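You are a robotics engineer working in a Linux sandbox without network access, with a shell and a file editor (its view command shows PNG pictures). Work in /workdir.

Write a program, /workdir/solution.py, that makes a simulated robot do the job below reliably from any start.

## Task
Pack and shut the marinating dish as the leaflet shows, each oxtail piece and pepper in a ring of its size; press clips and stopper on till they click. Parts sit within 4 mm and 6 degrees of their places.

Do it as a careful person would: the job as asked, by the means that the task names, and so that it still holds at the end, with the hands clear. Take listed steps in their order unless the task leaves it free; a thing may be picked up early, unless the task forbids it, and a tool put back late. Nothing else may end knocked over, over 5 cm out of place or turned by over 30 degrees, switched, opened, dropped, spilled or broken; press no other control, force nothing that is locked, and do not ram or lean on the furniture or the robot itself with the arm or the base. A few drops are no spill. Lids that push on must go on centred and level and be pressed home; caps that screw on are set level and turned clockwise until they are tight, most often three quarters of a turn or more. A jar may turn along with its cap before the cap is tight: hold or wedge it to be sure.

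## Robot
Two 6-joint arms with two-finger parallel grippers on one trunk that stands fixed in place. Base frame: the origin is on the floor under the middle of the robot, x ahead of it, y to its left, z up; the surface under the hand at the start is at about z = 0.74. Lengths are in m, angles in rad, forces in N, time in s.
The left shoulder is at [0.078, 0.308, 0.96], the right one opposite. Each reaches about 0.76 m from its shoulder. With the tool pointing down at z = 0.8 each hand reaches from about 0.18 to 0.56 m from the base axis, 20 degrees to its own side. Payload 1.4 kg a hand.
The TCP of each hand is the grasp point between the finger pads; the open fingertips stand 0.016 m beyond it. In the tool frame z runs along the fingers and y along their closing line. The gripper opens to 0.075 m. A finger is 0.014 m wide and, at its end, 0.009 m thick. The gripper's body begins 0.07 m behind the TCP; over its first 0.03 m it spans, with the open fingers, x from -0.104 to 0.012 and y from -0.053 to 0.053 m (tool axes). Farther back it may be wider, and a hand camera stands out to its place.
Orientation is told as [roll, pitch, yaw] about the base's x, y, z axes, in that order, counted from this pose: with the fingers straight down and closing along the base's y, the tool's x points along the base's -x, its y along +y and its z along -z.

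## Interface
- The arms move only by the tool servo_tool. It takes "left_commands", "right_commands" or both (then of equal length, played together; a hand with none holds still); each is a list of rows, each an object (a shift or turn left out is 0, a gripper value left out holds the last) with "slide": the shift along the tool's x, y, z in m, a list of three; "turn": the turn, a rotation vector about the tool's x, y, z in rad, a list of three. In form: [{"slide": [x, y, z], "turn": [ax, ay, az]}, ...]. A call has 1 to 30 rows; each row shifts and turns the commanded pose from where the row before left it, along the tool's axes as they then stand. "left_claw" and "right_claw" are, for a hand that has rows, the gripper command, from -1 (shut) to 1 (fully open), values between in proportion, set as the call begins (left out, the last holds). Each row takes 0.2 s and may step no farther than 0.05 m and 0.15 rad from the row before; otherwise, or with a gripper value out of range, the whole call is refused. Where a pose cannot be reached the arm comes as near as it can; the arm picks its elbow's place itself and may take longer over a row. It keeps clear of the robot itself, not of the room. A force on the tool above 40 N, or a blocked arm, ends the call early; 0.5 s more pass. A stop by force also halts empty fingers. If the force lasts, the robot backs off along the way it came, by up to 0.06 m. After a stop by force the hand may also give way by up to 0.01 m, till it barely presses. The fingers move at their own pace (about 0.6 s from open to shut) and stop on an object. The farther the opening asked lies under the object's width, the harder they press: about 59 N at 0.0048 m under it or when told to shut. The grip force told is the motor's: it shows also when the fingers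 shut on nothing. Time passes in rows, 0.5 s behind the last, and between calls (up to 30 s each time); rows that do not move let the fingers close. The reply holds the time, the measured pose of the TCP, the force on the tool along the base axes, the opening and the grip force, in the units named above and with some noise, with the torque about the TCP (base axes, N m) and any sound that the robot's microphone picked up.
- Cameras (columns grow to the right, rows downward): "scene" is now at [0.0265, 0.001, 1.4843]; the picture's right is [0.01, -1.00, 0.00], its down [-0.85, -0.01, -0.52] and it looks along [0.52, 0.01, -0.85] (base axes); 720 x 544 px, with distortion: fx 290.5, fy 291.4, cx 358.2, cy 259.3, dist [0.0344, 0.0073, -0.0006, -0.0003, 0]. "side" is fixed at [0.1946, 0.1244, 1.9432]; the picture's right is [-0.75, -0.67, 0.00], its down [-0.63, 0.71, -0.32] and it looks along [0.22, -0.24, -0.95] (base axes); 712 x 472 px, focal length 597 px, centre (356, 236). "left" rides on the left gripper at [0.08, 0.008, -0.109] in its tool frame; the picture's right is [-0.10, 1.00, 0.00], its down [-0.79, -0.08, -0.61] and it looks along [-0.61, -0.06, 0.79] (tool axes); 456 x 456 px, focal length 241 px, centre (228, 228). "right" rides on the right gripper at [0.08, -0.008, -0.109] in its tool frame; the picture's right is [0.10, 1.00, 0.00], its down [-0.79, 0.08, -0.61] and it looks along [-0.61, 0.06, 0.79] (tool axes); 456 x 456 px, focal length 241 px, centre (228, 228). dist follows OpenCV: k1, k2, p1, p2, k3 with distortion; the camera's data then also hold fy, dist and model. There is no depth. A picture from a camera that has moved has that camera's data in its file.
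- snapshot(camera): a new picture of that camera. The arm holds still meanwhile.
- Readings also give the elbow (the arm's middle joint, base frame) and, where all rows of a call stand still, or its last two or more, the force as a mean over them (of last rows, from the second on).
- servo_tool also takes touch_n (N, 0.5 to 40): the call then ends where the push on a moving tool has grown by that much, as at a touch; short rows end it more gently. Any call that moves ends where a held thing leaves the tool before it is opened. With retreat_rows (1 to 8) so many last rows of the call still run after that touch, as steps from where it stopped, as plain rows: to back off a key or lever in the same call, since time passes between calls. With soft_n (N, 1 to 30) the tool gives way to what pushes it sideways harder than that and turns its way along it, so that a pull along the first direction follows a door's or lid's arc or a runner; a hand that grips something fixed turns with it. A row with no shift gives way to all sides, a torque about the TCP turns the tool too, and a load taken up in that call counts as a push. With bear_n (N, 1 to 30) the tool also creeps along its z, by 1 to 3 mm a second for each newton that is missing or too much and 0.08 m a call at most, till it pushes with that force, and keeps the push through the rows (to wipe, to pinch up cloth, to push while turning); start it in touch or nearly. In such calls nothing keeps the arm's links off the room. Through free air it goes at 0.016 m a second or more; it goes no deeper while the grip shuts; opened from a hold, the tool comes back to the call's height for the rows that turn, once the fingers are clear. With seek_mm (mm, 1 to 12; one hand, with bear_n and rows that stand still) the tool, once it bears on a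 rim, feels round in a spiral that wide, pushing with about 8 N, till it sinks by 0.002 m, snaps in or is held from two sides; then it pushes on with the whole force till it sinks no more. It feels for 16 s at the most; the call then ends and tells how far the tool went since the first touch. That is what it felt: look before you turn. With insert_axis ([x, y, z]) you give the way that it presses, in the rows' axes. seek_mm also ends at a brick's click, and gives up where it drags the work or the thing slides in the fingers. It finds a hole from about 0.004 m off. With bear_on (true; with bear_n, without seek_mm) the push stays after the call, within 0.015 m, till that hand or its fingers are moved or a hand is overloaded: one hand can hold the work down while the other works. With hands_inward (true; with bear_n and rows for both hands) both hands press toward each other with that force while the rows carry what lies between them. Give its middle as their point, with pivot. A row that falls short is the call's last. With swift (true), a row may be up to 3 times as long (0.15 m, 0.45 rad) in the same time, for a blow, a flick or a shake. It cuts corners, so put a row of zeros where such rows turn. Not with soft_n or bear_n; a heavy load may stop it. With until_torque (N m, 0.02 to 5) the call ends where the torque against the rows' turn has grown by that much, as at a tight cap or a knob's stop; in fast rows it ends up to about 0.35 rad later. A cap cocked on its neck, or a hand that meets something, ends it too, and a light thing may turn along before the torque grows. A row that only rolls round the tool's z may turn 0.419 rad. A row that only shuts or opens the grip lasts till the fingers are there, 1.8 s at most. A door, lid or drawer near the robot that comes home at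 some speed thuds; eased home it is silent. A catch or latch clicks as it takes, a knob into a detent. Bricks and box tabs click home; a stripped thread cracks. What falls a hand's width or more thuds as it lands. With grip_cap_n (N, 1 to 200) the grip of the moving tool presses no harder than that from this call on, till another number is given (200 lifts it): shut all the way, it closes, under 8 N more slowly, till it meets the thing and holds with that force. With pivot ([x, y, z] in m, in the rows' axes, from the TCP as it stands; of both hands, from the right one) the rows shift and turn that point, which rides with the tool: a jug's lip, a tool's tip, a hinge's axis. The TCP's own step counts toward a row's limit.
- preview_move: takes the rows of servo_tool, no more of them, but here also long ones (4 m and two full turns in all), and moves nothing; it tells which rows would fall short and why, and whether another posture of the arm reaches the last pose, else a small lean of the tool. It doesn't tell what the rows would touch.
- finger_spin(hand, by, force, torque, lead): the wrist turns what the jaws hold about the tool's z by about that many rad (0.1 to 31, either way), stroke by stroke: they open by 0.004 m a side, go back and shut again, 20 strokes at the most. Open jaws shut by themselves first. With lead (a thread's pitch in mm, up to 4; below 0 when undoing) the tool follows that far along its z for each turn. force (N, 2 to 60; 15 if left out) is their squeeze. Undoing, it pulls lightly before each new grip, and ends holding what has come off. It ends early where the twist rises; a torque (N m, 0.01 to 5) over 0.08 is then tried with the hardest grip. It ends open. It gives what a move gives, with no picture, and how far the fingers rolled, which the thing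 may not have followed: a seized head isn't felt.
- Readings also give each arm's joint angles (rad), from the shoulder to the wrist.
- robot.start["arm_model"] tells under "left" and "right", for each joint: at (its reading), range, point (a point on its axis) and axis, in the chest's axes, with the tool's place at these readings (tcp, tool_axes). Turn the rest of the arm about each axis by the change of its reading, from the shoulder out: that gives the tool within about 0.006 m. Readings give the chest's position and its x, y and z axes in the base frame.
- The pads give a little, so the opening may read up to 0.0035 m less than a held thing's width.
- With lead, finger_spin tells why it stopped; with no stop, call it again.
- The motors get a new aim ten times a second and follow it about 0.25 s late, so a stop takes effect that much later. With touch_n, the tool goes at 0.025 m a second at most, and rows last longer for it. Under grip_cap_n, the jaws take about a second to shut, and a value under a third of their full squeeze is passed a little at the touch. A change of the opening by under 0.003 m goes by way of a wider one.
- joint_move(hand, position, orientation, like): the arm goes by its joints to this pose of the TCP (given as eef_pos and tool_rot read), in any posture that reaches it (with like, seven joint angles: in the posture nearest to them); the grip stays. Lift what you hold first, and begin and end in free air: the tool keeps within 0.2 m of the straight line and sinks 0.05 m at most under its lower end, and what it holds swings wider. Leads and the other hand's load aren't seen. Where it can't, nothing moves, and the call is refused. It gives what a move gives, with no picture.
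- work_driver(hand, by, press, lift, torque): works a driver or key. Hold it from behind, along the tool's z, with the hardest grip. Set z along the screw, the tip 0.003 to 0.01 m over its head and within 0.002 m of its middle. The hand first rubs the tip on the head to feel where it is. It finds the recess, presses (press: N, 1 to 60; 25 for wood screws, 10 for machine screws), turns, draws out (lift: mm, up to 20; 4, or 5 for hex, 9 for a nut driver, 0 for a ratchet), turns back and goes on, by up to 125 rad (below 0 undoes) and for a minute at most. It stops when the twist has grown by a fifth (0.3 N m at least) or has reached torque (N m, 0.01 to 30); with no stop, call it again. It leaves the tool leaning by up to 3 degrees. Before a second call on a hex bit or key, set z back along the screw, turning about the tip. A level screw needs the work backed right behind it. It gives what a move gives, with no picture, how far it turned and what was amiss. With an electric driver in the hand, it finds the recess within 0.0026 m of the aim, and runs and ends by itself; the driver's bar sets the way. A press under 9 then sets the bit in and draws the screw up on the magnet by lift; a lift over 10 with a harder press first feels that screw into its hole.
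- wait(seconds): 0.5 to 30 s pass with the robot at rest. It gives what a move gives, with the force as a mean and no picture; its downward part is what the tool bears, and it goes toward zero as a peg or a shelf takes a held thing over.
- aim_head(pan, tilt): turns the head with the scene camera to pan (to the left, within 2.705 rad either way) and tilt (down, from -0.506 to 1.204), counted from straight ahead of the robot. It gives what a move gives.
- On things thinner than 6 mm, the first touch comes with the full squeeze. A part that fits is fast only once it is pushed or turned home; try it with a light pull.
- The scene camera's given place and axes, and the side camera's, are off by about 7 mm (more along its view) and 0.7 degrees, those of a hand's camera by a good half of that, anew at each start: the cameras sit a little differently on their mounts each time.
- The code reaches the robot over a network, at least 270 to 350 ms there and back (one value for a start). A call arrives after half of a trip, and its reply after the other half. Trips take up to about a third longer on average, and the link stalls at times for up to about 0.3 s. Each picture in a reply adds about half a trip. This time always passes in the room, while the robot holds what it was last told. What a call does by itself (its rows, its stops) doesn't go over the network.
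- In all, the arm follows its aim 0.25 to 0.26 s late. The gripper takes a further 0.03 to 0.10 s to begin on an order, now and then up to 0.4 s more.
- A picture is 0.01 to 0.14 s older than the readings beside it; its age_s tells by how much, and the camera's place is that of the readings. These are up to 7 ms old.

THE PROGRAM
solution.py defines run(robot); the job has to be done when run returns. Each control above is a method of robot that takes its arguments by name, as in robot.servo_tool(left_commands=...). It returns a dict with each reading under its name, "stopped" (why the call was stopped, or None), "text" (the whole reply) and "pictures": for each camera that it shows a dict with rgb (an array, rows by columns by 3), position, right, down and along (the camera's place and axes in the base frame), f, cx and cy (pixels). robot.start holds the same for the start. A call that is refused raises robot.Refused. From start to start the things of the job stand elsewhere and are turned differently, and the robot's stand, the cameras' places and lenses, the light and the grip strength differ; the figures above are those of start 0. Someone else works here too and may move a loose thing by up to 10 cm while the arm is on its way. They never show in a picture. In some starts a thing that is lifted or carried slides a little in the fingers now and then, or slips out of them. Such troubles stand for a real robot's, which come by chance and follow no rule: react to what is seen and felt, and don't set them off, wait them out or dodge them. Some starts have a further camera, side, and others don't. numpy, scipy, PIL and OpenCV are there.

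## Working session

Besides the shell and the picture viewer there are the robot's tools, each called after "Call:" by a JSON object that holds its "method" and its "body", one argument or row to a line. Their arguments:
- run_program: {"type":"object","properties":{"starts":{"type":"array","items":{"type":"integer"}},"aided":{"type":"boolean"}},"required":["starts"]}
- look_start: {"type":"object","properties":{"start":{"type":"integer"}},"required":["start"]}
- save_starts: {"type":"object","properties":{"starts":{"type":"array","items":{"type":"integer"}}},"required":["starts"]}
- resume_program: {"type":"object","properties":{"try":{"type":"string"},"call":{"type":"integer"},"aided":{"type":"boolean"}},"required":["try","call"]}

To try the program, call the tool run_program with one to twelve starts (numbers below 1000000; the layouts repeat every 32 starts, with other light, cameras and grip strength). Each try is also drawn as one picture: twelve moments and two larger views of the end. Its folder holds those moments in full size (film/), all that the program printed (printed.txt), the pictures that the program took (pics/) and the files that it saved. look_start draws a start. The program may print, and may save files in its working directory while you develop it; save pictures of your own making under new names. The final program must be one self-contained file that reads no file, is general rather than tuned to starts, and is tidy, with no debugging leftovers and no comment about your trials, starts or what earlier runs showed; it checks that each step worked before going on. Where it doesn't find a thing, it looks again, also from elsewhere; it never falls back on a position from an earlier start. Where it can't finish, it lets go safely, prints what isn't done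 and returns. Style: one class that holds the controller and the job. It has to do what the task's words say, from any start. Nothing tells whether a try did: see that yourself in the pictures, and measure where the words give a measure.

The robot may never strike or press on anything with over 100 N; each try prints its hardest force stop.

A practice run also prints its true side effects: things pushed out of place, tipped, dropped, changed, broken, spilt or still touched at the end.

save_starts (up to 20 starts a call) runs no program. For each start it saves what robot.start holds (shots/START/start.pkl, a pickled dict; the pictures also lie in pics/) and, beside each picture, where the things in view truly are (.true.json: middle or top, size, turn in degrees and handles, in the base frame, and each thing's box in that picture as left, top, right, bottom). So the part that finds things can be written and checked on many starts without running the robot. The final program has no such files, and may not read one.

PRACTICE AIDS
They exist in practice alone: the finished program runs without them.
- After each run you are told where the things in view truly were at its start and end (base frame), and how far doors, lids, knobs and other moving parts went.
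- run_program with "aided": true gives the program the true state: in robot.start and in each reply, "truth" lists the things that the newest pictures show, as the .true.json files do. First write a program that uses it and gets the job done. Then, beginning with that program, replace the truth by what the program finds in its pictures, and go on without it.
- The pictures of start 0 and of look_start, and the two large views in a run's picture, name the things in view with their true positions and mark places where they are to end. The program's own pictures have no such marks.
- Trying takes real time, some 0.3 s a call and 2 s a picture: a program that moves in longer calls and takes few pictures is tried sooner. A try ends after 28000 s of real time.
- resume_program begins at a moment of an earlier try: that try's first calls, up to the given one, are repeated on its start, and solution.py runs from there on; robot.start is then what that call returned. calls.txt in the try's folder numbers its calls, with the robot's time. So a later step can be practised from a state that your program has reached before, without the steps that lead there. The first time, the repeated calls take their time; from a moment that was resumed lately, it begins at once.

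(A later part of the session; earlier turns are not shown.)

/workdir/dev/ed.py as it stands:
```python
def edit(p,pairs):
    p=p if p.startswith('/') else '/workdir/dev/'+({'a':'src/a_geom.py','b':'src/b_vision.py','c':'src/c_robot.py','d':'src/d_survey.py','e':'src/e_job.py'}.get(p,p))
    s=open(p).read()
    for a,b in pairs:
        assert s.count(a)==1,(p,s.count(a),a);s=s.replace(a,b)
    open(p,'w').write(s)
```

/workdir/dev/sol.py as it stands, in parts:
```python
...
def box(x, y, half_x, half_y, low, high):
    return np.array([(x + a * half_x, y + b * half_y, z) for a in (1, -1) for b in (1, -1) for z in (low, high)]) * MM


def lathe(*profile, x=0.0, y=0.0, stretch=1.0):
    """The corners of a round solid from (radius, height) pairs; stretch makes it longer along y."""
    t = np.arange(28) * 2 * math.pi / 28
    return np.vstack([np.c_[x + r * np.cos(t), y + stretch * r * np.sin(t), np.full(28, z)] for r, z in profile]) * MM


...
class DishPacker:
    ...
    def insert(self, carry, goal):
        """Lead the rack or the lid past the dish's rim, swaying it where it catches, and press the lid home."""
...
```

```bash
cd /workdir/dev; cat src/e_job.py
```

```text
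    # ------------------------------------------------------------ planning a carry

    def rise(self, pose):
        """How far a thing must be lifted from this pose before it can be moved sideways."""
        return max(HOVER, TABLE + RIM * MM + 0.02 - pose[2, 3]) if self.in_dish(pose) else HOVER

    def options(self, thing, pose, makeshifts=False):
        """For each hand and grip, the cost of each turn (rows) and tilt (columns) of the hand at that pose."""
        tables = {}
        for hand in SIDE:
            for grip in (grip for grip in thing.kind.grips if makeshifts or not grip.plain):
                poses = pose @ grip.tool(YAWS[:, None], TILTS[None])
                cost = self.strain(hand, poses) + self.strain(hand, shift(z=self.rise(pose)) @ poses, 0.6)
                cost = (cost + grip.cost) / 2 + (TILTS / (25 * DEG)) ** 2
                for failed in (pose for who, pose in self.shunned if who == hand):
                    near = np.linalg.norm(poses[..., :2, 3] - failed[:2, 3], axis=-1) < 0.04
                    cost += 2.5 * near * np.exp(((poses[..., :3, :3] * failed[:3, :3]).sum((-1, -2)) - 3) / 0.1)
                cost[~np.isin(ANY, grip.turns if grip.plain else ANY)] = np.inf
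                reached = np.isfinite(cost)
                if reached.any():
                    room = self.room(hand, poses[reached], (grip.width + grip.spare) * MM, [thing], enough=0.02) - MM
                    cost[reached] += np.where(room < 0, np.inf, 4 * np.exp(-np.abs(room) / 0.004))
                    tables[hand, grip] = cost
        return tables

    def carries(self, thing, site, taking, leaving, turns=(0,)):
        """The cheapest carry for each turn of the thing at its source (rows) and on the site (columns)."""
        best = np.full((len(turns), 24), Carry(np.inf))
        for hand, grip in (key for key in taking if (key[0], key[1].plain or key[1]) in leaving):
            facing = np.array(grip.turns)
            source = taking[hand, grip][(facing + np.array(turns)[:, None]) % 24]
            goal = leaving[hand, grip.plain or grip][(facing + np.arange(24)[:, None]) % 24]
            cost = (source[:, None] + goal[None]).reshape(len(turns), 24, -1)
            for row, col in np.argwhere(np.isfinite(cost.min(-1))):
                i, j = divmod(cost[row, col].argmin(), len(TILTS))
                if cost[row, col].min() < best[row, col].cost:
                    best[row, col] = Carry(cost[row, col].min(), thing, site, hand, grip, YAWS[facing[i]], TILTS[j], YAWS[col])
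        return best

    def direct(self, thing, seat, taking):
        """The cheapest single carry to this seat; a thing that is nearly on it keeps its heading."""
        turns = list(thing.kind.turns)
        if self.nearly_on(thing, seat):
            turns = [min(turns, key=lambda k: abs(wrap(heading(seat.pose()) + YAWS[k] - heading(thing.pose))))]
        carries = self.carries(thing, seat, taking, self.options(thing, seat.pose()))
        return min(carries[0, turns], key=lambda carry: carry.cost)

    @staticmethod
    def nearly_on(thing, seat):
        return seat.final and apart(thing.pose, seat.pose()) < 0.015

    def resting_places(self, view, thing, takers, leavers):
        """Free places between the hands, each with the turns in which the thing fits there."""
        rim = thing.hull() * (1, 1, 0)
        rim = rim * (1 + 0.012 / np.linalg.norm(rim, axis=1, keepdims=True))
        cells = np.rint((rim @ SPINS[:, :3, :3].transpose(0, 2, 1))[..., 1::-1] / CELL).astype(int)
        places = []
        for colour, height in (("wood", TABLE), ("white", TABLE + 0.004)):
            free = view.chart(colour, height)
            if colour == "wood":
                own = view.on_level(view.pixels(apply(thing.pose, thing.hull() * 1.1)), height)[:, :2] - CHART[0, 0, :2]
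                cv2.fillConvexPoly(free, cv2.convexHull(np.rint(own / CELL).astype(np.int32)), 1)
            else:
                free &= np.any([Block(tray.pose, np.array([0.108, 0.065, 1])).distance(CHART) < 0 for tray in self.all(TRAY)], 0)
            room = cv2.distanceTransform(cv2.medianBlur(free, 3), cv2.DIST_L2, 3) * CELL
            for row, col in np.argwhere(room[::8, ::8] > np.abs(rim[:, 1]).max() * 0.9) * 8:
                covered = np.clip(cells + (row, col), 0, np.array(room.shape) - 1)
                fits = (room[covered[..., 0], covered[..., 1]] > 0).all(1)
                if fits.any():
                    places.append((Site(None, shift(*CHART[row, col, :2], height)), fits, 2 * math.exp(-room[row, col] / 0.03)))
        if thing.kind is RACK:
            crosswise = np.abs(np.sin(YAWS)) > 0.85
            places += [(Site(self.one(DISH), shift(x, 0, RIM * MM)), crosswise, 0.5) for x in (-0.03, 0.0, 0.03)]

        def effort(place):
            reach = {hand: np.linalg.norm(place[0].pose()[:2, 3] - SHOULDER[hand][:2]) for hand in SIDE}
            return place[2] + sum(min(((reach[hand] - 0.36) / 0.17) ** 2 for hand in hands) for hands in (takers, leavers))

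        chosen = []
        for place in sorted(places, key=effort):
            if len(chosen) < 12 and all(place[0].host or apart(place[0].pose(), c[0].pose()) > 0.03 for c in chosen):
                chosen.append(place)
        return chosen

    def relay(self, view, thing, seat):
        """The first of two carries that bring the thing to its seat, with the cost of both."""
        taking, leaving = self.options(thing, thing.pose, True), self.options(thing, seat.pose())
        takers, leavers = ({hand for (hand, _), cost in tables.items() if np.isfinite(cost).any()} for tables in (taking, leaving))
        best = Carry(np.inf)
        for site, fits, _ in self.resting_places(view, thing, takers, leavers) if takers and leavers else []:
            there = self.options(thing, site.pose())
            second = self.carries(thing, seat, there, leaving, ANY)
            for k, first in enumerate(self.carries(thing, site, taking, there)[0]):
                cost = first.cost + min(carry.cost for carry in second[k, list(thing.kind.turns)])
                if fits[k] and cost < best.cost:
                    best = replace(first, cost=cost)
        return best

    def slide_for(self, thing, seats):
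        """The short slide of the dish, by the rack's tab or the lid's knob, that best frees a thing caught beside it."""
        dish, best = self.one(DISH), Carry(np.inf)
        handle = next((top for top in self.all(LID) + self.all(RACK) if top.seat), None)
        if handle is None or min(block.distance(thing.pose[:3, 3]) for block in dish.blocks()) > 0.12:
            return best
        start, taking = dish.pose, self.options(handle, handle.pose)
        rim = np.vstack([np.linspace(box(*bulk[:6]), np.roll(box(*bulk[:6]), 2, 0), 12).reshape(-1, 3) for bulk in DISH.bulk])
        rim = rim * (1, 1, 0) + (0, 0, 0.012)
        others = self.leaflets + [block for other in self.things if not other.seat and other is not dish for block in other.blocks()]
        for x, y, yaw in SLIDES:
            end = start @ np.linalg.inv(self.slid) @ upright(x, y, 0, yaw)
            way = np.array([start @ step(between(start, end) * share) for share in (0, 0.33, 0.67, 1)])
            room = clearance(spread_over(way, rim), others, 0.012)
            if room[1:].min() < min(0.008, room[0]) or end[0, 3] < start[0, 3] - 0.005 or apart(start, end) < 0.012:
                continue
            self.update(dish, end)
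            drag = self.carries(handle, handle.seat, taking, self.options(handle, handle.pose))[0, 0]
            freed = min(cost.min() for cost in [np.array([np.inf]), *self.options(thing, thing.pose, True).values()])
            placing = sum(min(cost.min() for cost in [np.array([40.0]), *self.options(thing, seat.pose()).values()]) for seat in seats)
            cost = drag.cost / 2 + freed + placing / len(seats) / 2 + abs(yaw) / (8 * DEG) + apart(start, end) / 0.04
            if cost < best.cost:
                spin = math.pi * round(wrap(heading(handle.pose) - heading(end)) / math.pi)
                best = replace(drag, cost=cost, spin=spin, slide=end)
            self.update(dish, start)
        return best

    def plan(self, things, seats):
        """The next carry: of a fair match of things to seats the hardest first, and by way of a resting place if need be."""
        direct = np.empty((len(things), len(seats)), object)
        for i, thing in enumerate(things):
            taking = self.options(thing, thing.pose)
            for j, seat in enumerate(seats):
                direct[i, j] = self.direct(thing, seat, taking)
                if self.nearly_on(thing, seat) and np.isfinite(direct[i, j].cost):
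                    return direct[i, j]
        costs = np.array([[min(carry.cost, 30.0) for carry in row] for row in direct])
        pairs = sorted(zip(*linear_sum_assignment(costs)), key=lambda pair: (costs[pair] > EASY, -costs[pair]))
        view = self.survey() if costs[pairs[0]] > EASY else None
        for i, j in pairs:
            best = direct[i, j]
            if best.cost > EASY:
                relay = self.relay(view, things[i], seats[j])
                best = relay if relay.cost + 0.5 < best.cost else best
            if np.isfinite(best.cost):
                return best
        best = min((self.slide_for(thing, seats) for thing in things), key=lambda carry: carry.cost)
        if not np.isfinite(best.cost):
            raise Setback("no hand can bring the " + things[0].kind.name + " to its place")
        return best

    # ------------------------------------------------------------ taking and putting

    def above(self, hand, pose, gap, least, without=()):
        """The lowest pose straight over this one that is in reach and well clear of everything."""
        poses = np.array([shift(z=least + extra) @ pose for extra in (0, 0.012, 0.024, 0.036)])
        poses = poses[:max(1, np.isfinite(self.strain(hand, poses, 0.5)).sum())]
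        return poses[np.minimum(self.room(hand, poses, gap, without), 0.018).argmax()]

    def opening(self, carry, goal):
        """The opening that leaves most room on both sides of the fingers, and the room outside them."""
        width = carry.grip.width + carry.grip.spare
        gaps = np.minimum((width + np.array([8, 4, 0])) * MM, WIDEST)
        room = np.array([self.room(carry.hand, goal[None], gap, [carry.thing])[0] for gap in gaps])
        best = np.minimum(room, (gaps - (width - 8) * MM) / 2).argmax()
        return gaps[best], room[best]

    def grasp(self, carry):
        """Close the fingers on the thing; False if a close look shows it so changed that a new plan is needed."""
        hand, thing, arm = carry.hand, carry.thing, self.arms[carry.hand]
        if thing.kind in FLAT and carry.site.host and not self.in_dish(thing.pose):
            self.host_in_view(hand, carry.site.host, near=carry.site.pose() @ turn(2, carry.spin) @ carry.grasp())
        kind, before = thing.kind, thing.pose
        gap, _ = self.opening(carry, before @ carry.grasp())
        self.travel(hand, self.above(hand, before @ carry.grasp(), gap, self.rise(before), [thing]), gap)
        view = self.look(hand)
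        pose = self.look_closely(view, thing)
        if pose is None:
            raise Setback("the " + kind.name + " is not where it was seen", thing)
        if kind is RACK and self.in_dish(before) and not thing.seat:
            self.update(self.one(DISH), thing.pose @ np.linalg.solve(before, self.one(DISH).pose))
        for other in self.things:
            if other is not thing and not other.seat and not thing.seat and not self.in_dish(pose):
                if min(block.distance(pose[:3, 3]) for block in other.blocks()) < 0.07:
                    self.look_closely(view, other, 0.018)
        turned = wrap(heading(pose) - heading(before))
        if kind is SMALL or kind is LARGE and (carry.grip.turns == ANY or abs(wrap(turned, math.pi)) < 15 * DEG):
            carry.facing, carry.spin, turned = carry.facing - turned, carry.spin + turned, 0.0
        goal = shift(z=pose[2, 3] - thing.pose[2, 3]) @ thing.pose @ carry.grasp()
        gap, room = self.opening(carry, goal)
        if (thing.kind is not kind or apart(pose, before) > 0.014 or abs(turned) > 12 * DEG
                or not np.isfinite(self.strain(hand, goal, 0.4)) or room < 0):
            return False
        if self.lower(hand, goal, (0.036, 0.013, 0), gap=gap) > 0.006:
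            raise Setback("the hand does not get down to the " + kind.name)
        self.drive(hand, [], 3, gap=0, grip_cap_n=kind.force)
        if not 0.65 * carry.grip.width < self.gap(hand) / MM < carry.grip.width + 6:
            raise Setback("the fingers have not got the " + kind.name)
        arm.holds, arm.held_gap, arm.came_from = thing, self.gap(hand), thing.pose
        arm.in_hand = np.linalg.solve(self.tool(hand), goal @ np.linalg.inv(carry.grasp(shut=True)))
        arm.in_hand[1, 3] = 0.0
        return True

    def lift(self, hand, height):
        if not self.straight(hand, shift(z=height) @ self.tool(hand)):
            raise Setback("the " + hand + " hand does not come up")

    def check_hold(self, hand, view):
        """See how the held thing lies in the fingers now."""
        arm = self.arms[hand]
        thing, kind = arm.holds, arm.holds.kind
        if self.gap(hand) < arm.held_gap - 0.008:
            raise Setback("the " + kind.name + " has slipped out")
        thing.pose = view.tool @ arm.in_hand
        along = np.kron(np.eye(2), thing.pose[:3, :3].T @ view.tool[:3, :3])
        tips = 0.05 if kind in FLAT else 0.005
        across, twist = (0.0025, 0.15) if kind in OXTAIL else (0.0012, 0.025 if kind in FLAT else 0.006)
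        spread = along @ np.diag([0.004, across, 0.002, tips / 3, tips, 0])
        spread = spread @ spread.T + np.diag([0, 0, 0, 1e-8, 1e-8, twist ** 2])
        looks, view = self.guise(thing), self.unobstructed(view, thing)
        start = search(looks, view, thing.pose, 0.008, np.arange(-2, 3) * twist, 0.002)
        sight = fit(looks, view, thing.pose, spread, (6, 5, 3, 2, 2), start)
        if sight.support > 0.4:
            arm.in_hand, thing.pose = np.linalg.solve(view.tool, sight.pose), sight.pose

    def take_aim(self, carry, span=0.024):
        """Look at the held thing and at its host; return the tool's pose that has the thing on its site."""
        hand, host, arm = carry.hand, carry.site.host, self.arms[carry.hand]
        view = self.look(hand)
        self.check_hold(hand, view)
        site = carry.site.pose()
        if host and carry.thing.kind is not RACK:       # the rack hides the dish, which was looked at before
            pose = self.locate(view, host, span)
            if pose is None:
                raise Setback("the " + host.kind.name + " is not where it was seen")
            self.update(host, pose)
            site = shift(*(pose @ carry.site.offset - carry.site.pose())[:3, 3]) @ carry.site.pose()
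        if carry.thing.kind.turns == ANY:
            return shift(*(site - view.tool @ arm.in_hand)[:3, 3]) @ view.tool
        return site @ turn(2, carry.spin) @ np.linalg.inv(arm.in_hand)

    def release(self, hand):
        arm = self.arms[hand]
        thing, arm.holds = arm.holds, None
        thing.pose = self.tool(hand) @ arm.in_hand
        self.drive(hand, [], 3, gap=arm.held_gap + 0.011)
        self.straight(hand, shift(z=self.rise(thing.pose)) @ self.tool(hand), end_lag=0)

    def bring(self, carry):
        """Lift the thing and carry it to over its site; return the tool's pose that has it on the site."""
        hand, site, arm = carry.hand, carry.site.pose(), self.arms[carry.hand]
        self.lift(hand, self.rise(carry.thing.pose) + 0.005)
        self.travel(hand, shift(z=self.rise(site) + 0.004) @ site @ turn(2, carry.spin) @ np.linalg.inv(arm.in_hand))
        return self.take_aim(carry)

    def drag(self, carry):
        """Slide the dish by the held thing, then draw back till the hand no longer pulls at it."""
        hand, dish = carry.hand, self.one(DISH)
        start, change = self.tool(hand), carry.slide @ np.linalg.inv(dish.pose)
        self.slid = self.slid @ np.linalg.solve(dish.pose, carry.slide)
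        for _ in range(2):
            if not self.straight(hand, change @ start, 0.005):
                raise Setback("the dish does not slide")
        self.update(dish, self.tool(hand) @ np.linalg.inv(start) @ dish.pose)
        self.arms[hand].aim = self.reading(hand)
        carry.thing.seat = None

    def settle(self, carry):
        """Set a thing that hangs just over its seat down in the middle of it."""
        for _ in range(3):
            goal = self.take_aim(carry, 0.009)
            if self.lower(carry.hand, goal, (0.011, -0.003)) < 0.0045:
                return
            self.straight(carry.hand, shift(z=0.018) @ goal)
        raise Setback("the " + carry.thing.kind.name + " does not go down")

    def insert(self, carry, goal):
        """Lead the rack or the lid past the dish's rim, swaying it where it catches, and press the lid home."""
        hand, depth, lid = carry.hand, carry.site.depth, carry.thing.kind is LID
        self.lower(hand, goal, (depth + 0.018, depth + 0.007))
        lag = self.lag(hand)
        height = self.lower(hand, goal, (depth - 0.011,))
        for sway in (2, 3, 4, 5):
            if height > depth - (0.007 if lid else 0.005) or lid and sway == 2:
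                height = self.push(hand, goal, lag, 3, sway)
        if lid:
            height = self.push(hand, goal, lag, 12)
        if height > depth - 0.004:
            raise Setback("the " + carry.thing.kind.name + " does not go in")
        if not lid:
            self.lower(hand, goal, (0.028, 0.016))
            self.settle(carry)

    def click(self, carry, goal):
        """Lead a clip or the stopper in by sight, and press till it clicks."""
        hand, depth, self.heard = carry.hand, carry.site.depth, ""

        def aim(nudge):
            return shift(*carry.site.pose()[:3, :2] @ nudge) @ self.take_aim(carry, 0.004)

        def clicked():
            return self.heard.rfind("snap") > self.heard.rfind("pop")

        for nudge in NUDGES:
            self.lower(hand, goal, (depth + 0.015, depth + 0.006))
            goal = aim(nudge)
            if apart(goal, self.tool(hand)) > 0.0015:
                self.lower(hand, goal, (depth + 0.003,))
            lag = self.lag(hand)
            if self.lower(hand, goal, (depth - 0.008,)) < depth - 0.003 and not clicked():
                goal = aim(nudge)
                self.lower(hand, goal, (-0.003,))
                for force, sway in ((4, 0), (3, 2), (3, 3.5), (12, 0)):
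                    if not clicked():
                        self.push(hand, goal, lag, force, sway)
            if clicked():
                carry.thing.seat = carry.site
                return self.glide(hand, [self.tool(hand)], end_lag=lag)
            self.straight(hand, shift(z=depth + 0.022) @ goal, 0.01, end_lag=lag)
        raise Setback("the " + carry.thing.kind.name + " does not click")

    def put(self, carry):
        hand, site, kind = carry.hand, carry.site, carry.thing.kind
        if carry.slide is not None:
            self.drag(carry)
        elif kind in FOOD + (RACK,) and self.nearly_on(carry.thing, site):
            self.lift(hand, 0.018)
            self.settle(carry)
        elif not site.final:
            self.lower(hand, self.bring(carry), (0.015, -0.003))
        elif kind in FOOD:
            self.lower(hand, self.bring(carry), (site.depth + 0.005, 0.015))
            self.settle(carry)
        else:
            (self.insert if kind in FLAT else self.click)(carry, self.bring(carry))
        self.release(hand)

    # ------------------------------------------------------------ checking

    def host_in_view(self, hand, host, view=None, near=None):
        """A picture of the host and its pose in it; if the given picture will not do, others are taken."""
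        views = []
        while len(views) < 3:
            view = view or self.go_and_look(hand, apply(self.one(DISH).pose, box(0, 0, 140, 82, 45, 45)), views, near=near)
            pose = self.locate(view, host)
            if pose is not None:
                self.update(host, pose)
                return view, pose
            views, view = views + [view], None
        raise Setback("the " + host.kind.name + " is not where it was seen")

    def measure(self, view, host_pose, thing, site):
        """How far the thing is from its site in this picture, as a step in the site's axes; None if it is not seen."""
        known, place = thing.pose, host_pose @ site.offset
        thing.pose = place @ turn(2, heading(known) - heading(site.pose()))
        pose = self.locate(view, thing, 0.015, free=True)
        thing.pose = known if pose is None else site.pose() @ np.linalg.solve(place, pose)
        if pose is not None:
            spin = min(YAWS[list(thing.kind.turns)], key=lambda yaw: abs(wrap(heading(place) + yaw - heading(pose))))
            return between(place @ turn(2, spin), pose)

    @staticmethod
    def sits(kind, miss, leeway):
        off, tilt = np.linalg.norm(miss[:2]), np.linalg.norm(miss[3:5])
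        if kind in FOOD:
            return off < leeway
        return off < leeway and tilt < 1.4 * DEG and miss[2] < 0.0035 and abs(miss[5]) < 3 * DEG

    def confirm(self, carry):
        """Look where the thing has come to rest; it counts as done only if that is its seat."""
        hand, thing, site = carry.hand, carry.thing, carry.site
        thing.pose = site.pose() @ turn(2, heading(thing.pose) - heading(site.pose()))
        if thing.kind in CLICKING and thing.seat:       # its click is the proof, unless it was heard to pop off since
            thing.seat = site if self.heard.rfind("snap") > self.heard.rfind("pop") else None
        elif site.final:
            view, host_pose = self.host_in_view(hand, site.host, None if thing.kind in FLAT else self.look(hand))
            thing.pose = site.pose() @ turn(2, heading(thing.pose) - heading(site.pose()))
            miss = self.measure(view, host_pose, thing, site)
            if miss is None:
                raise Setback("the " + thing.kind.name + " is not where it was put", thing)
            thing.seat = site if self.sits(thing.kind, miss, min(2.4 + 0.4 * thing.tries, 3.6) * MM) else None
            thing.tries += 1

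    def inspect(self, kinds):
        """Look whether these things are all still on their seats; those that are not count as loose again."""
        things = self.all(*kinds)
        host = things[0].seat.host
        hand = min(SIDE, key=lambda hand: np.linalg.norm(host.pose[:3, 3] - SHOULDER[hand]))
        self.park(OTHER[hand])
        view, host_pose = self.host_in_view(hand, host)
        for thing in things:
            miss = self.measure(view, host_pose, thing, thing.seat)
            if miss is None or not self.sits(thing.kind, miss, 3.2 * MM):
                close, close_pose = self.host_in_view(hand, host, self.go_and_look(hand, apply(thing.pose, thing.hull())))
                miss = self.measure(close, close_pose, thing, thing.seat)
                if miss is None or not self.sits(thing.kind, miss, 3.4 * MM):
                    thing.seat = None
        return all(thing.seat for thing in things)

    # ------------------------------------------------------------ the job

    def let_go(self):
        """Free both hands: what is still held goes back to where it came from."""
        for hand, arm in self.arms.items():
            if arm.holds and self.gap(hand) < arm.held_gap - 0.008:
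                self.things.remove(arm.holds)
                arm.holds = None
            if thing := arm.holds:
                back = arm.came_from @ np.linalg.inv(arm.in_hand)
                if apart(self.tool(hand), back) > 0.02 and not thing.seat:
                    self.straight(hand, shift(z=np.clip(0.87 - self.tool(hand)[2, 3], 0, 0.07)) @ self.tool(hand), end_lag=0)
                    self.travel(hand, shift(z=self.rise(arm.came_from)) @ back)
                if not thing.seat:
                    self.lower(hand, back, (0.015, -0.002))
                self.release(hand)
                thing.pose = thing.pose if thing.seat else arm.came_from
            elif self.tool(hand)[2, 3] < 0.85:
                self.drive(hand, [], 3, gap=self.gap(hand) + 0.008)
                self.straight(hand, shift(z=min(0.07, 0.87 - self.tool(hand)[2, 3])) @ self.tool(hand))

    def to_do(self):
        """The leaflet's steps that are not done, each with its empty seats."""
        filled = [thing.seat.offset for thing in self.things if thing.seat]
        steps = [(kind, host, [offset for offset in offsets if not any(offset is f for f in filled)], depth)
                 for kind, host, offsets, depth in STEPS]
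        return [entry for entry in steps if entry[2]]

    def advance(self):
        """Make the next move of the job; False once all is done."""
        if not self.to_do():
            return False
        kind, host, offsets, depth = self.to_do()[0]
        if kind is LID and not self.food_checked:
            self.food_checked = self.inspect(FOOD)
            return True
        self.scan(OXTAIL if kind in OXTAIL else (kind,))
        if not self.loose(kind):
            raise Setback("a " + kind.name + " is not to be seen")
        for hand, arm in self.arms.items():
            if not arm.calibrated and (hand == "left" or kind is not RACK):
                self.calibrate(hand)
        carry = self.plan(self.loose(kind), [Site(self.one(host), offset, depth, True) for offset in offsets])
        if not self.arms[carry.hand].calibrated:
            self.calibrate(carry.hand)
            return True
        self.park(OTHER[carry.hand])
        if self.grasp(carry):
            self.put(carry)
            self.confirm(carry)
        return True

    def attempt(self, *moves):
        """The result of the last of these moves, or None if one of them meets with a setback."""
        try:
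            return [move() for move in moves][-1]
        except (Setback, self.robot.Refused) as setback:
            print("Setback:", setback.args[0])
            self.shunned += [(hand, self.tool(hand)) for hand, arm in self.arms.items() if not arm.parked]
            self.things = [thing for thing in self.things if thing.seat or thing not in setback.args[1:]]
            return None

    def run(self):
        self.call("aim_head", pan=-0.12, tilt=1.0)
        busy, idle, most = None, 0, 0
        while busy is not False and idle < PATIENCE:
            busy = self.attempt(self.advance) if busy else self.attempt(self.let_go, self.survey, self.advance)
            seated = sum(thing.seat is not None for thing in self.things)
            idle, most = 0 if seated > most else idle + 1, max(most, seated)
        self.attempt(self.let_go)
        for hand in SIDE:
            self.attempt(lambda: self.park(hand))
        missing = ", ".join(f"{len(offsets)} x {kind.name}" for kind, _, offsets, _ in self.to_do())
        print("Not done: " + missing if missing else "The dish is packed and shut.")


def run(robot):
    DishPacker(robot).run()
```

```bash
cd /workdir/dev; sed -n 138,143p src/b_vision.py; cat build.py pat.py p11.py; cat pdev.py; wc wrap.py; cat b4.py; cat ed.py; df -h /workdir | tail -1
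```

```text
          (CLIP, LID, [upright(x * MM, y * MM, -6 * MM, 90 * DEG) for x, y in TABS], 16 * MM),
          (STOPPER, LID, [shift(z=21.5 * MM)], 12.5 * MM)]
COUNT = {DISH: 1, TRAY: 1, **{kind: len(seats) for kind, _, seats, _ in STEPS}}


# ---------------------------------------------------------------- pictures
# build.py [final | extra.py ...] [RUN:call]
import glob,sys,base64,pickle
src=''.join(open(f).read() for f in sorted(glob.glob('/workdir/dev/src/[a-e]_*.py')))
open('/workdir/dev/sol.py','w').write(src)
A=sys.argv[1:]
if A==['final']: open('/workdir/solution.py','w').write(src)
elif A:
    out=src+'\n\n'+open('/workdir/dev/wrap.py').read()+open('/workdir/dev/pdev.py').read()
    for a in A:
        if ':' in a:
            run,k=a.split(':');d=glob.glob('/workdir/runs/'+run+'*')[0];L=pickle.load(open(d+'/log.pkl','rb'))
            st={}
            for x in L[:int(k)+1]: st.update({n:v for n,v in x[2].items() if n.startswith(('left_','right_','time_s'))})
            out+=f"\nRESUME=({k},{base64.b64encode(open(f'{d}/states/{k}.pkl','rb').read())!r},{st!r})\n"
        elif a not in('pdev.py','dev'): out+='\n'+open('/workdir/dev/'+a).read()
    open('/workdir/solution.py','w').write(out)
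PATIENCE=6
def probe(s):
    h='right';s.call('joint_move',hand=h,position=list(s.state[h+'_eef_pos']),orientation=list(s.state[h+'_tool_rot']),like=list(s.state[h+'_joint angles']));s.arms[h].aim=s.reading(h)
    for i in range(7):
        if s.to_do(): s.attempt(s.advance) or s.attempt(s.let_go,s.survey)
Dev.probe=probe
def tp(t):
    P=tpose(t);return P@turn(2,math.pi/2) if kindof(t) in (CLIP,LARGE,SMALL) else P
_fit=fit;_last=[None];_all=[]
def fit(*a,**k):
    _last[0]=_fit(*a,**k);_all.append(_last[0]);return _last[0]
def f1(x): return '['+' '.join('%.1f'%v for v in np.ravel(x))+']'
class Dev(DishPacker):
    def note(s,*a):
        s.f.write(f"{len(s.robot.log)-1} {s.state['time_s']:.0f}s "+' '.join(map(str,a))+'\n');s.f.flush()
    def true(s,kind,pose):
        c=[t for t in s.robot.truth or [] if kindof(t) is kind or (kind in OXTAIL and kindof(t) in OXTAIL)]
        t=min(c,key=lambda t:apart(tp(t),pose)) if c else None
        return t if t and apart(tp(t),pose)<.08 else None
    def err(s,kind,pose):
        t=s.true(kind,pose)
        if not t: return ''
        return 'err'+f1(np.r_[(pose[:3,3]-tp(t)[:3,3])/MM,wrap(heading(pose)-heading(tp(t)),2*math.pi if kind in OXTAIL else math.pi)/DEG])+(' WRONGSIZE' if kindof(t) is not kind else '')
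    def rel(s,c):
        t=s.true(c.thing.kind,c.thing.pose);h=c.site.host and s.true(c.site.host.kind,c.site.host.pose)
        if not(t and h): return ''
        H=tp(h);H=H@turn(2,math.pi*round(wrap(heading(c.site.host.pose)-heading(H))/math.pi))
        e=between(H@c.site.offset@turn(2,c.spin),tp(t));y=wrap(heading(tp(t))-heading(H@c.site.offset@turn(2,c.spin)),math.pi)
        P=np.linalg.solve(H@c.site.offset@turn(2,c.spin),tp(t))
        return 'TRUE'+f1(np.r_[P[:3,3]/MM,y/DEG])+f" tilt {t['tilt']}"+(' EST'+f1(np.linalg.solve(c.site.pose()@turn(2,c.spin),c.thing.pose)[:3,3]/MM))
    def call(s,name,**k):
        r=super().call(name,**k)
        if r.get('heard') or r.get('stopped') or 'out of reach' in r['text'] or 'would meet' in r['text']: s.note('  !!',r.get('heard',''),r.get('stopped') or '',*[l[:200] for l in r['text'].split('\n') if 'reach' in l or 'would meet' in l])
        return r
    def look(s,h):
        v=super().look(h);s.robot.log[-1][1].update(camera_pose=v.camera,tool=v.tool,hidden=np.packbits(v.hidden),tag='',items=[]);v.items=s.robot.log[-1][1]['items'];return v
    def sg(s):
        g=_last[0];return f'sup {g.support:.2f} c{g.contrast:.2f} seen {g.seen:.2f} h{g.holes}'
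    def locate(s,view,thing,*a,**k):
        _all.clear();p=super().locate(view,thing,*a,**k);_last[0]=next((g for g in _all if g.pose is p),None) or max(_all,key=lambda g:g.contrast);q=_last[0].pose
        if hasattr(view,'items'): view.items.append((thing.kind.name,q))
        s.note('   locate',thing.kind.name,'NONE' if p is None else '',s.sg(),'moved',f1(mmdeg(between(thing.pose,q))),s.err(thing.kind,q));return p
    def check_hold(s,h,view):
        arm=s.arms[h];b=arm.in_hand.copy();super().check_hold(h,view);q=arm.holds.pose;view.items.append((arm.holds.kind.name,q))
        s.note('   hold',s.sg(),'gap %.1f'%(s.gap(h)/MM),'moved',f1(mmdeg(between(b,arm.in_hand))),s.err(arm.holds.kind,q))
    def calibrate(s,h):
        super().calibrate(h);s.note('calibrated',h,f1(s.arms[h].errors[:6]/DEG),f1(mmdeg(s.arms[h].errors[6:12])),f1(mmdeg(s.arms[h].errors[12:18])))
    def survey(s):
        v=super().survey();s.note('survey',len(s.things),' '.join(f'{t.kind.name[:4]}{s.err(t.kind,t.pose)[3:]}' for t in s.things if not t.seat and t.kind is not TRAY));return v
    def plan(s,*a):
        t=_tm.process_time();c=super().plan(*a);g=c.grip
        s.note('PLAN',c.thing.kind.name,f1(c.thing.pose[:3,3]/MM),c.hand,'seat' if c.site.final else 'REST',f1(c.site.pose()[:3,3]/MM),f'cost {c.cost:.1f} w{g.width} face {c.facing/DEG:.0f} tilt {c.tilt/DEG:.0f} spin {c.spin/DEG:.0f}',f'skew {g.skew/DEG:.0f} roll {g.roll/DEG:.0f}' if g.plain else '','SLIDE'+f1(mmdeg(between(s.one(DISH).pose,c.slide))) if c.slide is not None else '','cpu %.1f'%(_tm.process_time()-t));return c
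    def st(s,h): return f"F{f1(s.state[h+'_contact_force'])} lag{f1((s.arms[h].aim[:3,3]-s.reading(h)[:3,3])/MM)}"
    def lower(s,h,goal,heights,**k):
        m=super().lower(h,goal,heights,**k);s.note('  lower',f1(np.array(heights)/MM),'at',f1((s.tool(h)-goal)[:3,3]/MM),s.st(h));return m
    def push(s,h,goal,lag,*a,**k):
        r=super().push(h,goal,lag,*a,**k);s.note('  push',a,'at',f1((s.tool(h)-goal)[:3,3]/MM),f1(mmdeg(between(goal,s.tool(h)))[3:]),s.st(h));return r
    def grasp(s,c):
        r=super().grasp(c);s.note(' take',r,'gap %.1f'%(s.gap(c.hand)/MM));return r
    def take_aim(s,c,*a,**k):
        g=super().take_aim(c,*a,**k);s.note('  aim: tool off',f1(mmdeg(between(g,s.tool(c.hand)))),'world',f1((s.tool(c.hand)-g)[:3,3]/MM),s.rel(c));return g
    def sits(s,kind,miss,l):
        r=super().sits(kind,miss,l);s.note('  sits',kind.name,r,f1(mmdeg(miss)));return r
    def advance(s):
        _os.makedirs('states',exist_ok=True);open(f'states/{len(s.robot.log)-1}.pkl','wb').write(dump_state(s));return super().advance()
    def confirm(s,c):
        try: super().confirm(c)
        finally: s.note(' CONFIRM',c.thing.kind.name,bool(c.thing.seat),s.rel(c))
_init=Setback.__init__
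def run(robot):
    r=Logged(robot)
    if RESUME:
        r.start=dict(r.start,pictures={h:dict(position=[0,0,0],right=[1,0,0],down=[0,1,0],along=[0,0,1]) for h in SIDE});r.log+=[('pad',{},{})]*RESUME[0]
        for k,v in RESUME[2].items(): r.start.setdefault(k,v)
    s=Dev(r);s.f=open('notes.txt','w')
    if RESUME: load_state(s,_b64.b64decode(RESUME[1]))
    def init(e,*a): _init(e,*a);s.note('SETBACK',a[0])
    Setback.__init__=init
    try: s.probe() if hasattr(s,'probe') else s.run()
    finally:
        for n,k,x in r.log:
            for p in x.get('pictures',{}).values(): p['rgb']=cv2.imencode('.png',p['rgb'])[1]
        r.save();s.note('END')
  48  207 2490 wrap.py
from dv import *
import sol
KN={k.name:k for k in FOOD}
def obs():
  for r,k,pic,cam,hid,tool,H,D,E,F in pickle.load(open('foodobs.pkl','rb')):
    v=View(pic,cam);v.hidden=hid;v.tool=tool;yield r,k,v,H,D,E,[(KN[a],b) for a,b in F]
def scene(H,D,E,F,rng):
    s=object.__new__(DishPacker);s.arms={};O=upright(E[0,3],E[1,3],H[2,3],heading(E))@np.linalg.inv(H)
    dish=Thing(DISH,O@D);rack=Thing(RACK,O@H,seat=Site(dish,STEPS[0][2][0],final=True));s.things=[dish,rack]
    for kind,P in F:
        seat=min(next(st[2] for st in STEPS if st[0] is kind),key=lambda S:apart(H@S,P))
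        s.things.append(Thing(kind,O@H@seat@turn(2,heading(P)-heading(H)+rng.normal(0,.1)),seat=Site(rack,seat,final=True)))
    return s,rack
if __name__=='__main__':
  rng=np.random.default_rng(0);R=[]
  for r,k,v,H,D,E,F in obs():
    s,rack=scene(H,D,E,F,rng);P=s.locate(v,rack)
    if P is None: print(r,k,'rack NONE');continue
    s.update(rack,P)
    for th,(kind,T) in zip(s.things[2:],F):
        if apart(H@th.seat.offset,T)>.008: continue
        px=v.pixels(apply(th.pose,th.hull()))
        if v.shows(px).mean()<.85: continue
        m=s.measure(v,P,th,th.seat)
        if m is None: print(r,k,kind.name,'NONE');continue
        est=np.linalg.solve(th.seat.pose(),th.pose);tr=np.linalg.solve(H@th.seat.offset,T);e=(est-tr)[:2,3]/MM
        d=apply(np.linalg.inv(th.seat.pose()),v.camera[:3,3]);sl=math.atan2(np.hypot(*d[:2]),d[2]-.03)/DEG;u=d[:2]/np.hypot(*d[:2])
        R.append((r,k,FOOD.index(kind),sl,e@u,e@(-u[1],u[0]),wrap(heading(est)-heading(tr))/DEG,*e,hash((r,*np.round(T[:2,3],3))),*(turn(2,-heading(tr))[:2,:2]@e)))
  A=np.array([x[2:] for x in R],float)
  for i,kind in enumerate(FOOD):
    for lo,hi in ((0,25),(25,40),(40,52),(52,90)):
        a=A[(A[:,0]==i)&(A[:,1]>=lo)&(A[:,1]<hi)]
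        if len(a): print(kind.name,lo,hi,len(a),'toward cam/across mean',a[:,2:4].mean(0).round(1),'std',a[:,2:4].std(0).round(1),'yaw>20:',(abs(a[:,4])>20).sum() if i else '','own frame',a[:,8:].mean(0).round(1),a[:,8:].std(0).round(1))
    a=A[(A[:,0]==i)&(A[:,1]<52)];w=np.vstack([(g-g.mean(0))*math.sqrt(len(g)/(len(g)-1)) for h in set(a[:,7]) for g in [a[a[:,7]==h][:,5:7]] if len(g)>1]);print('  within',len(w),w.std(0).round(2))
  for x in R:
    if np.hypot(x[4],x[5])>2.6: print(x[0],x[1],np.round(x[2:7],1))
def edit(p,pairs):
    p=p if p.startswith('/') else '/workdir/dev/'+({'a':'src/a_geom.py','b':'src/b_vision.py','c':'src/c_robot.py','d':'src/d_survey.py','e':'src/e_job.py'}.get(p,p))
    s=open(p).read()
    for a,b in pairs:
        assert s.count(a)==1,(p,s.count(a),a);s=s.replace(a,b)
    open(p,'w').write(s)
/dev/vda        252G  2.3G   79G   3% /
```

```bash
cd /workdir/dev; cp -r src src_v3; cat > /tmp/e1.py <<'E'
import sys;sys.path.insert(0,'/workdir/dev')
from ed import edit
import numpy as np
t=np.arange(12)*np.pi/6
rs=np.array((16.5, 18.1, 19.5, 15.5, 15.2, 16.7, 21.4, 19.6, 22.6, 17.4, 17.2, 18.8))+1.1*np.cos(t)-1.0*np.sin(t)
rl=np.array((24.1, 25.2, 20.8, 22.2, 24.2, 24.8, 27.1, 26.4, 15.9, 16.8, 23.1, 24.6))+.2*np.cos(t)-.45*np.sin(t)
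f=lambda r:'('+', '.join('%.1f'%x for x in r)+')'
edit('b',[("(16.5, 18.1, 19.5, 15.5, 15.2, 16.7, 21.4, 19.6, 22.6, 17.4, 17.2, 18.8)",f(rs)),
("(24.1, 25.2, 20.8, 22.2, 24.2, 24.8, 27.1, 26.4, 15.9, 16.8, 23.1, 24.6)",f(rl)),
("lathe((9, 0), (13.5, 9), (15, 20), (12, 26), (6, 28))","lathe((8, 0), (12.5, 9), (15, 21), (12, 27), (6, 29))"),
("[box(0, 0, 18.5, 8, 16, 23)] + [box(a * 17, 0, 1.5, 8, 0, 23) for a in (1, -1)]","[box(0, 0, 18.2, 7.1, 16.3, 22.8)] + [box(a * 16.8, 0, 1.4, 7.1, 0.8, 22.8) for a in (1, -1)]")])
E
python build.py; python b4.py | head -20; python /tmp/e1.py; python build.py; echo; python b4.py | head -20
```

```text
pepper 0 25 12 toward cam/across mean [-0.7 -0.2] std [0.7 0.5] yaw>20:  own frame [0.1 0.4] [0.5 0.9]
pepper 25 40 38 toward cam/across mean [-0.7  0. ] std [0.7 0.6] yaw>20:  own frame [-0.4 -0.1] [0.7 0.8]
pepper 40 52 6 toward cam/across mean [-1.4 -0. ] std [1.1 0.6] yaw>20:  own frame [0.2 1.1] [0.9 1.2]
  within 49 [0.84 0.69]
small oxtail 0 25 3 toward cam/across mean [-0.2 -0.1] std [0.4 0.6] yaw>20: 0 own frame [ 0.5 -0.5] [0.2 0.1]
small oxtail 25 40 13 toward cam/across mean [-0.9 -0.1] std [1.3 1.4] yaw>20: 0 own frame [ 1.1 -0.9] [1.4 0.8]
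small oxtail 40 52 10 toward cam/across mean [-0.2 -1.1] std [1.4 0.4] yaw>20: 0 own frame [ 1.1 -1.1] [0.6 0.9]
small oxtail 52 90 1 toward cam/across mean [-0.4 -1.7] std [0. 0.] yaw>20: 0 own frame [ 0.  -1.7] [0. 0.]
  within 17 [0.82 0.91]
large oxtail 0 25 20 toward cam/across mean [-0.2  0.1] std [0.7 0.9] yaw>20: 0 own frame [ 0.2 -0.5] [0.8 0.7]
large oxtail 25 40 9 toward cam/across mean [ 0.1 -0.3] std [0.4 0.9] yaw>20: 0 own frame [ 0.  -0.2] [0.5 0.8]
large oxtail 40 52 3 toward cam/across mean [-0.7  0.5] std [0.5 1.2] yaw>20: 0 own frame [ 0.5 -0.7] [1.2 0.5]
  within 3 [1.13 0.08]
023_start21 148 [ 1.  29.5 -0.3  3.6 -7.6]
023_start21 195 [ 1.  47.9 -2.7 -1.4  4.5]
023_start21 247 [ 1.  51.6 -2.3 -1.3  7.9]
023_start21 252 [ 1.  35.7 -2.8 -1.1  0.5]
023_start21 252 [ 0.  42.8 -3.3  0.5  5.7]
023_start21 287 [ 1.  26.2  1.9 -2.  -9.3]

pepper 0 25 12 toward cam/across mean [-0.1 -0.2] std [0.7 0.5] yaw>20:  own frame [-0.1  0.3] [0.3 0.8]
pepper 25 40 38 toward cam/across mean [0.2 0. ] std [0.7 0.6] yaw>20:  own frame [-0.2 -0.1] [0.6 0.7]
pepper 40 52 6 toward cam/across mean [-0.3  0.1] std [1.1 0.6] yaw>20:  own frame [-0.2  0.2] [0.7 1. ]
  within 49 [0.4  0.59]
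small oxtail 0 25 3 toward cam/across mean [-0.2 -0.4] std [0.4 0.6] yaw>20: 0 own frame [0.3 0.1] [0.3 0.7]
small oxtail 25 40 13 toward cam/across mean [-1.   0.2] std [1.  0.8] yaw>20: 0 own frame [0.2 0. ] [1.4 0.9]
small oxtail 40 52 10 toward cam/across mean [-0.4  0. ] std [0.9 0.4] yaw>20: 0 own frame [-0.  -0.3] [0.7 0.8]
small oxtail 52 90 1 toward cam/across mean [-0.  -0.6] std [0. 0.] yaw>20: 0 own frame [ 0.1 -0.6] [0. 0.]
  within 17 [0.88 1.06]
large oxtail 0 25 20 toward cam/across mean [-0.1  0.2] std [0.8 0.7] yaw>20: 0 own frame [ 0.1 -0.1] [0.8 0.7]
large oxtail 25 40 9 toward cam/across mean [-0.1 -0. ] std [0.6 0.8] yaw>20: 0 own frame [-0.   0.1] [0.6 0.8]
large oxtail 40 52 3 toward cam/across mean [-0.7  0.4] std [0.5 0.9] yaw>20: 0 own frame [ 0.3 -0.4] [1.1 0.4]
  within 3 [1.04 0.03]
023_start11 184 [ 1.  39.2 -2.6  0.4  6.1]
```

```bash
cd /workdir/runs; ls; grep -v "locate\|survey" 023_start19/notes.txt | cut -c1-170 | head -40; echo; grep -n -A22 "PLAN lid" 023_start16/notes.txt | cut -c1-170 | head -30
```

```text
002_start1
005_start0
006_start21
007_start12
007_start4
007_start44
008_start2
009_start6
010_start21
011_start21
012_start21
013_start11
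013_start12
013_start21
014_start11
014_start21
015_start32
015_start35
015_start39
015_start40
015_start42
015_start47
015_start48
015_start49
015_start56
015_start62
016_start0
017_start16
017_start21
018_start16
018_start21
019_start11
019_start20
019_start9
020_start11
020_start16
020_start19
020_start21
021_start11
022_start11
023_start11
023_start16
023_start19
023_start21
21 66s calibrated left [0.1 0.1 0.1 0.3 -0.1 0.3] [-1.3 -9.3 0.6 0.1 -0.1 0.0] [2.0 2.2 8.5 0.4 -0.1 -0.0]
21 66s PLAN rack [592.9 199.8 740.0] left seat [311.5 -182.9 746.0] cost 1.9 w10 face 180 tilt 23 spin 0   cpu 0.1
30 95s   lower [36.0 13.0 0.0] at [-0.1 0.9 -0.6] F[0.2 -0.2 0.4] lag[-0.3 1.9 -4.5]
31 97s  take True gap 11.1
34 105s    hold sup 0.70 c0.87 seen 0.56 h30 gap 11.1 moved [-0.6 0.3 -6.6 -0.1 -0.2 -0.4] err[-1.3 -9.5 10.2 -0.4]
34 105s   aim: tool off [-26.7 0.8 -67.7 -0.2 0.8 -0.2] world [0.8 2.1 72.7] TRUE[0.0 -1.0 63.0 1.0] tilt 2 EST[2.5 -1.2 73.2]
36 109s   lower [72.0 61.0] at [-0.8 -0.1 59.5] F[0.0 -0.3 -1.0] lag[2.4 -2.6 4.9]
37 111s   lower [43.0] at [-0.5 -0.6 45.9] F[0.6 -0.6 -0.7] lag[1.9 -2.5 2.0]
39 115s   lower [28.0 16.0] at [-0.1 -0.3 16.0] F[-0.1 0.9 0.6] lag[2.2 -2.0 1.2]
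40 115s    hold sup 0.75 c0.69 seen 0.66 h30 gap 11.1 moved [-0.1 -0.0 -0.1 -0.1 0.1 0.0] err[-2.6 -10.9 7.9 0.3]
40 115s   aim: tool off [-6.6 -0.2 -14.5 -0.2 -0.2 0.1] world [-0.2 -0.4 15.9] TRUE[-2.0 -1.1 8.0 -0.0] tilt 1 EST[-0.9 0.0 15.9]
42 120s   lower [11.0 -3.0] at [-0.3 -1.6 6.3] F[-0.8 1.3 2.1] lag[2.3 -0.3 -8.0]
44 121s    hold sup 0.75 c0.69 seen 0.66 h30 gap 11.1 moved [-0.0 0.1 0.0 0.1 0.1 -0.0] err[-3.1 -11.6 7.4 0.2]
44 121s   aim: tool off [-3.9 -0.5 -6.2 0.2 -0.4 0.1] world [-0.5 -1.1 7.2] TRUE[-2.0 -1.1 0.0 -0.0] tilt 1 EST[-1.6 0.5 7.4]
46 125s   lower [11.0 -3.0] at [0.2 -1.8 6.0] F[-2.1 3.8 1.0] lag[3.0 0.3 -4.0]
48 127s    hold sup 0.74 c0.69 seen 0.66 h31 gap 11.1 moved [-0.0 0.0 0.0 0.1 0.1 0.0] err[-3.0 -11.3 7.4 0.4]
48 127s   aim: tool off [-3.7 0.6 -6.1 0.1 -0.2 -0.1] world [0.6 -1.1 7.0] TRUE[-1.9 -2.1 0.0 -0.0] tilt 1 EST[-1.3 -0.6 7.4]
50 131s   lower [11.0 -3.0] at [0.6 -1.4 6.9] F[0.5 0.5 0.9] lag[1.4 0.2 -0.6]
51 132s SETBACK the rack does not go down
55 146s   lower [15.0 -2.0] at [0.5 0.0 4.2] F[0.2 -0.4 1.8] lag[3.5 2.4 -4.6]
59 155s PLAN rack [593.8 200.2 740.0] left seat [311.4 -182.0 746.0] cost 2.7 w24 face 270 tilt -8 spin 180   cpu 0.1
68 188s   lower [36.0 13.0 0.0] at [1.0 0.4 -0.7] F[-5.3 -0.5 0.4] lag[-1.8 -1.9 -4.0]
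69 190s  take True gap 25.1
73 205s    hold sup 0.97 c0.89 seen 0.73 h43 gap 25.1 moved [-0.2 -3.2 0.2 0.2 0.0 0.2] err[0.6 -8.5 7.4 -0.1]
73 205s   aim: tool off [5.1 -1.1 -75.4 0.3 0.1 -0.5] world [-4.9 1.0 75.4] TRUE[3.2 -6.9 68.0 1.0] tilt 1 EST[-0.3 -5.1 75.4]
75 210s   lower [72.0 61.0] at [-0.2 1.2 56.8] F[0.2 -2.7 -1.6] lag[2.5 -1.4 8.1]
76 212s   lower [43.0] at [0.2 0.5 44.3] F[1.2 -4.7 -2.6] lag[1.7 -2.3 6.9]
78 216s   lower [28.0 16.0] at [0.8 -0.8 16.4] F[-0.7 0.1 -0.6] lag[1.4 -1.0 3.9]
79 216s    hold sup 0.86 c0.65 seen 0.79 h43 gap 25.1 moved [-0.0 -0.0 0.0 -0.2 0.1 -0.0] err[-1.9 -10.4 6.4 0.3]
79 216s   aim: tool off [3.1 0.8 -16.1 0.0 -0.1 -0.1] world [0.9 -0.9 16.4] TRUE[3.0 1.1 10.0 0.0] tilt 1 EST[1.5 0.5 16.4]
81 220s   lower [11.0 -3.0] at [-0.0 -0.9 5.9] F[-0.1 3.0 1.7] lag[0.9 -1.0 -2.2]
83 221s    hold sup 0.87 c0.65 seen 0.79 h43 gap 25.1 moved [-0.0 -0.0 0.0 -0.0 -0.0 -0.0] err[-2.5 -10.9 6.6 0.3]
83 221s   aim: tool off [0.9 0.9 -6.7 -0.4 0.0 0.0] world [-0.1 -0.9 6.8] TRUE[3.0 1.1 0.0 0.0] tilt 1 EST[2.0 -0.1 6.6]
85 226s   lower [11.0 -3.0] at [-0.2 -1.5 6.9] F[-2.3 4.5 1.2] lag[0.9 -1.7 0.5]
87 227s    hold sup 0.86 c0.65 seen 0.79 h43 gap 25.1 moved [-0.0 -0.0 -0.0 -0.0 0.0 -0.0] err[-3.0 -12.0 7.6 0.4]
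87 227s   aim: tool off [0.5 0.0 -7.6 0.2 0.2 -0.0] world [-0.5 -0.0 7.6] TRUE[1.0 1.0 0.0 0.0] tilt 1 EST[1.1 -0.6 7.6]
89 232s   lower [11.0 -3.0] at [0.1 -1.0 5.8] F[-0.4 -1.3 -0.2] lag[3.0 -1.2 3.3]
90 233s SETBACK the rack does not go down
95 253s   lower [15.0 -2.0] at [0.5 -0.2 5.6] F[2.2 0.4 3.3] lag[2.7 0.1 -4.9]
99 264s PLAN rack [593.1 196.8 740.0] left seat [311.7 -181.9 746.0] cost 3.3 w24 face 90 tilt 23 spin 180   cpu 0.1

251:270 673s PLAN lid [399.6 -409.0 740.0] right seat [308.3 -96.3 792.0] cost 0.1 w40 face 225 tilt 0 spin 0   cpu 0.1
252-272 678s    locate dish  sup 0.96 c0.83 seen 0.50 h0 moved [-1.8 0.8 0.9 -0.2 0.1 0.0] err[-10.3 -5.1 0.9 -0.0]
253-274 684s    locate lid  sup 0.89 c0.86 seen 0.62 h0 moved [1.2 0.6 -0.5 0.2 0.2 -0.1] err[-9.6 -7.6 -0.5 -0.5]
254-277 691s   lower [36.0 13.0 0.0] at [0.4 1.1 0.2] F[-1.1 0.5 0.0] lag[-1.9 -0.4 -2.3]
255-278 692s  take True gap 38.6
256-281 699s    hold sup 0.82 c0.79 seen 0.50 h0 gap 38.6 moved [-0.7 -0.3 -0.7 0.2 0.4 0.0] err[-9.4 -4.8 3.9 0.2]
257-281 699s    locate dish  sup 0.59 c0.39 seen 0.50 h0 moved [1.8 -1.1 0.2 -0.2 0.0 -0.1] err[-9.3 -3.2 0.2 -0.2]
258-281 699s   aim: tool off [-2.7 -2.9 -44.1 1.3 -0.3 -0.4] world [-0.2 -4.1 44.1] TRUE[-2.9 1.2 40.0 0.0] tilt 1 EST[-4.5 1.4 43.9]
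259-283 704s   lower [26.0 15.0] at [0.3 0.3 15.5] F[0.1 -0.9 -1.1] lag[-0.6 2.3 1.3]
260-284 706s   lower [-3.0] at [0.6 0.7 -0.0] F[0.0 -0.8 0.9] lag[-1.2 1.6 -1.7]
261-286 712s   push (3, 2) at [-0.0 0.4 -0.2] [0.0 0.1 -0.1] F[-1.3 -0.1 -1.2] lag[-0.6 2.4 1.1]
262-288 715s   push (12,) at [-0.4 0.4 -0.2] [0.0 0.2 -0.0] F[-1.3 -1.4 0.3] lag[-0.8 1.4 -0.4]
263-292 722s    locate dish  sup 0.77 c0.69 seen 0.64 h0 moved [-0.4 -0.8 0.8 -0.1 -0.1 0.2] err[-8.5 -4.6 0.8 -0.0]
264-292 722s    locate lid  sup 0.76 c0.73 seen 1.00 h0 moved [0.2 0.6 0.3 -0.1 0.2 -0.0] err[-10.2 -4.5 0.1 -0.2]
265-292 722s   sits lid True [0.2 0.6 0.3 -0.1 0.2 -0.2]
266-292 722s  CONFIRM lid True TRUE[-0.1 -1.0 1.0 0.0] tilt 0 EST[0.2 0.6 0.3]
267-292 722s PLAN clip [531.4 102.4 740.0] left seat [261.7 40.2 785.8] cost 2.6 w37 face 90 tilt 8 spin 0   cpu 3.0
268-295 738s    locate clip  sup 0.89 c0.67 seen 0.99 h0 moved [-0.4 -0.5 -0.1 -0.0 -0.0 0.2] err[-8.3 -5.0 -0.1 0.2]
269-298 744s   lower [36.0 13.0 0.0] at [0.2 -1.3 3.0] F[5.6 -2.3 -0.3] lag[0.3 -2.8 -1.4]
270-299 746s  take True gap 36.0
271-302 752s    hold sup 0.58 c0.48 seen 0.54 h0 gap 36.0 moved [-0.0 1.8 -1.0 0.0 -0.0 0.0] err[-9.5 -5.0 -1.2 -1.1]
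272-302 752s    locate lid  sup 0.82 c0.78 seen 0.44 h0 moved [-0.8 0.5 1.6 0.7 0.6 -0.2] err[-10.6 -5.2 0.9 -0.4]
273-302 752s   aim: tool off [-5.1 0.2 -45.5 0.4 0.3 -0.4] world [-0.2 1.6 45.8] TRUE[0.2 -2.5 46.0 1.0] tilt 0 EST[0.1 -2.2 45.9]
```

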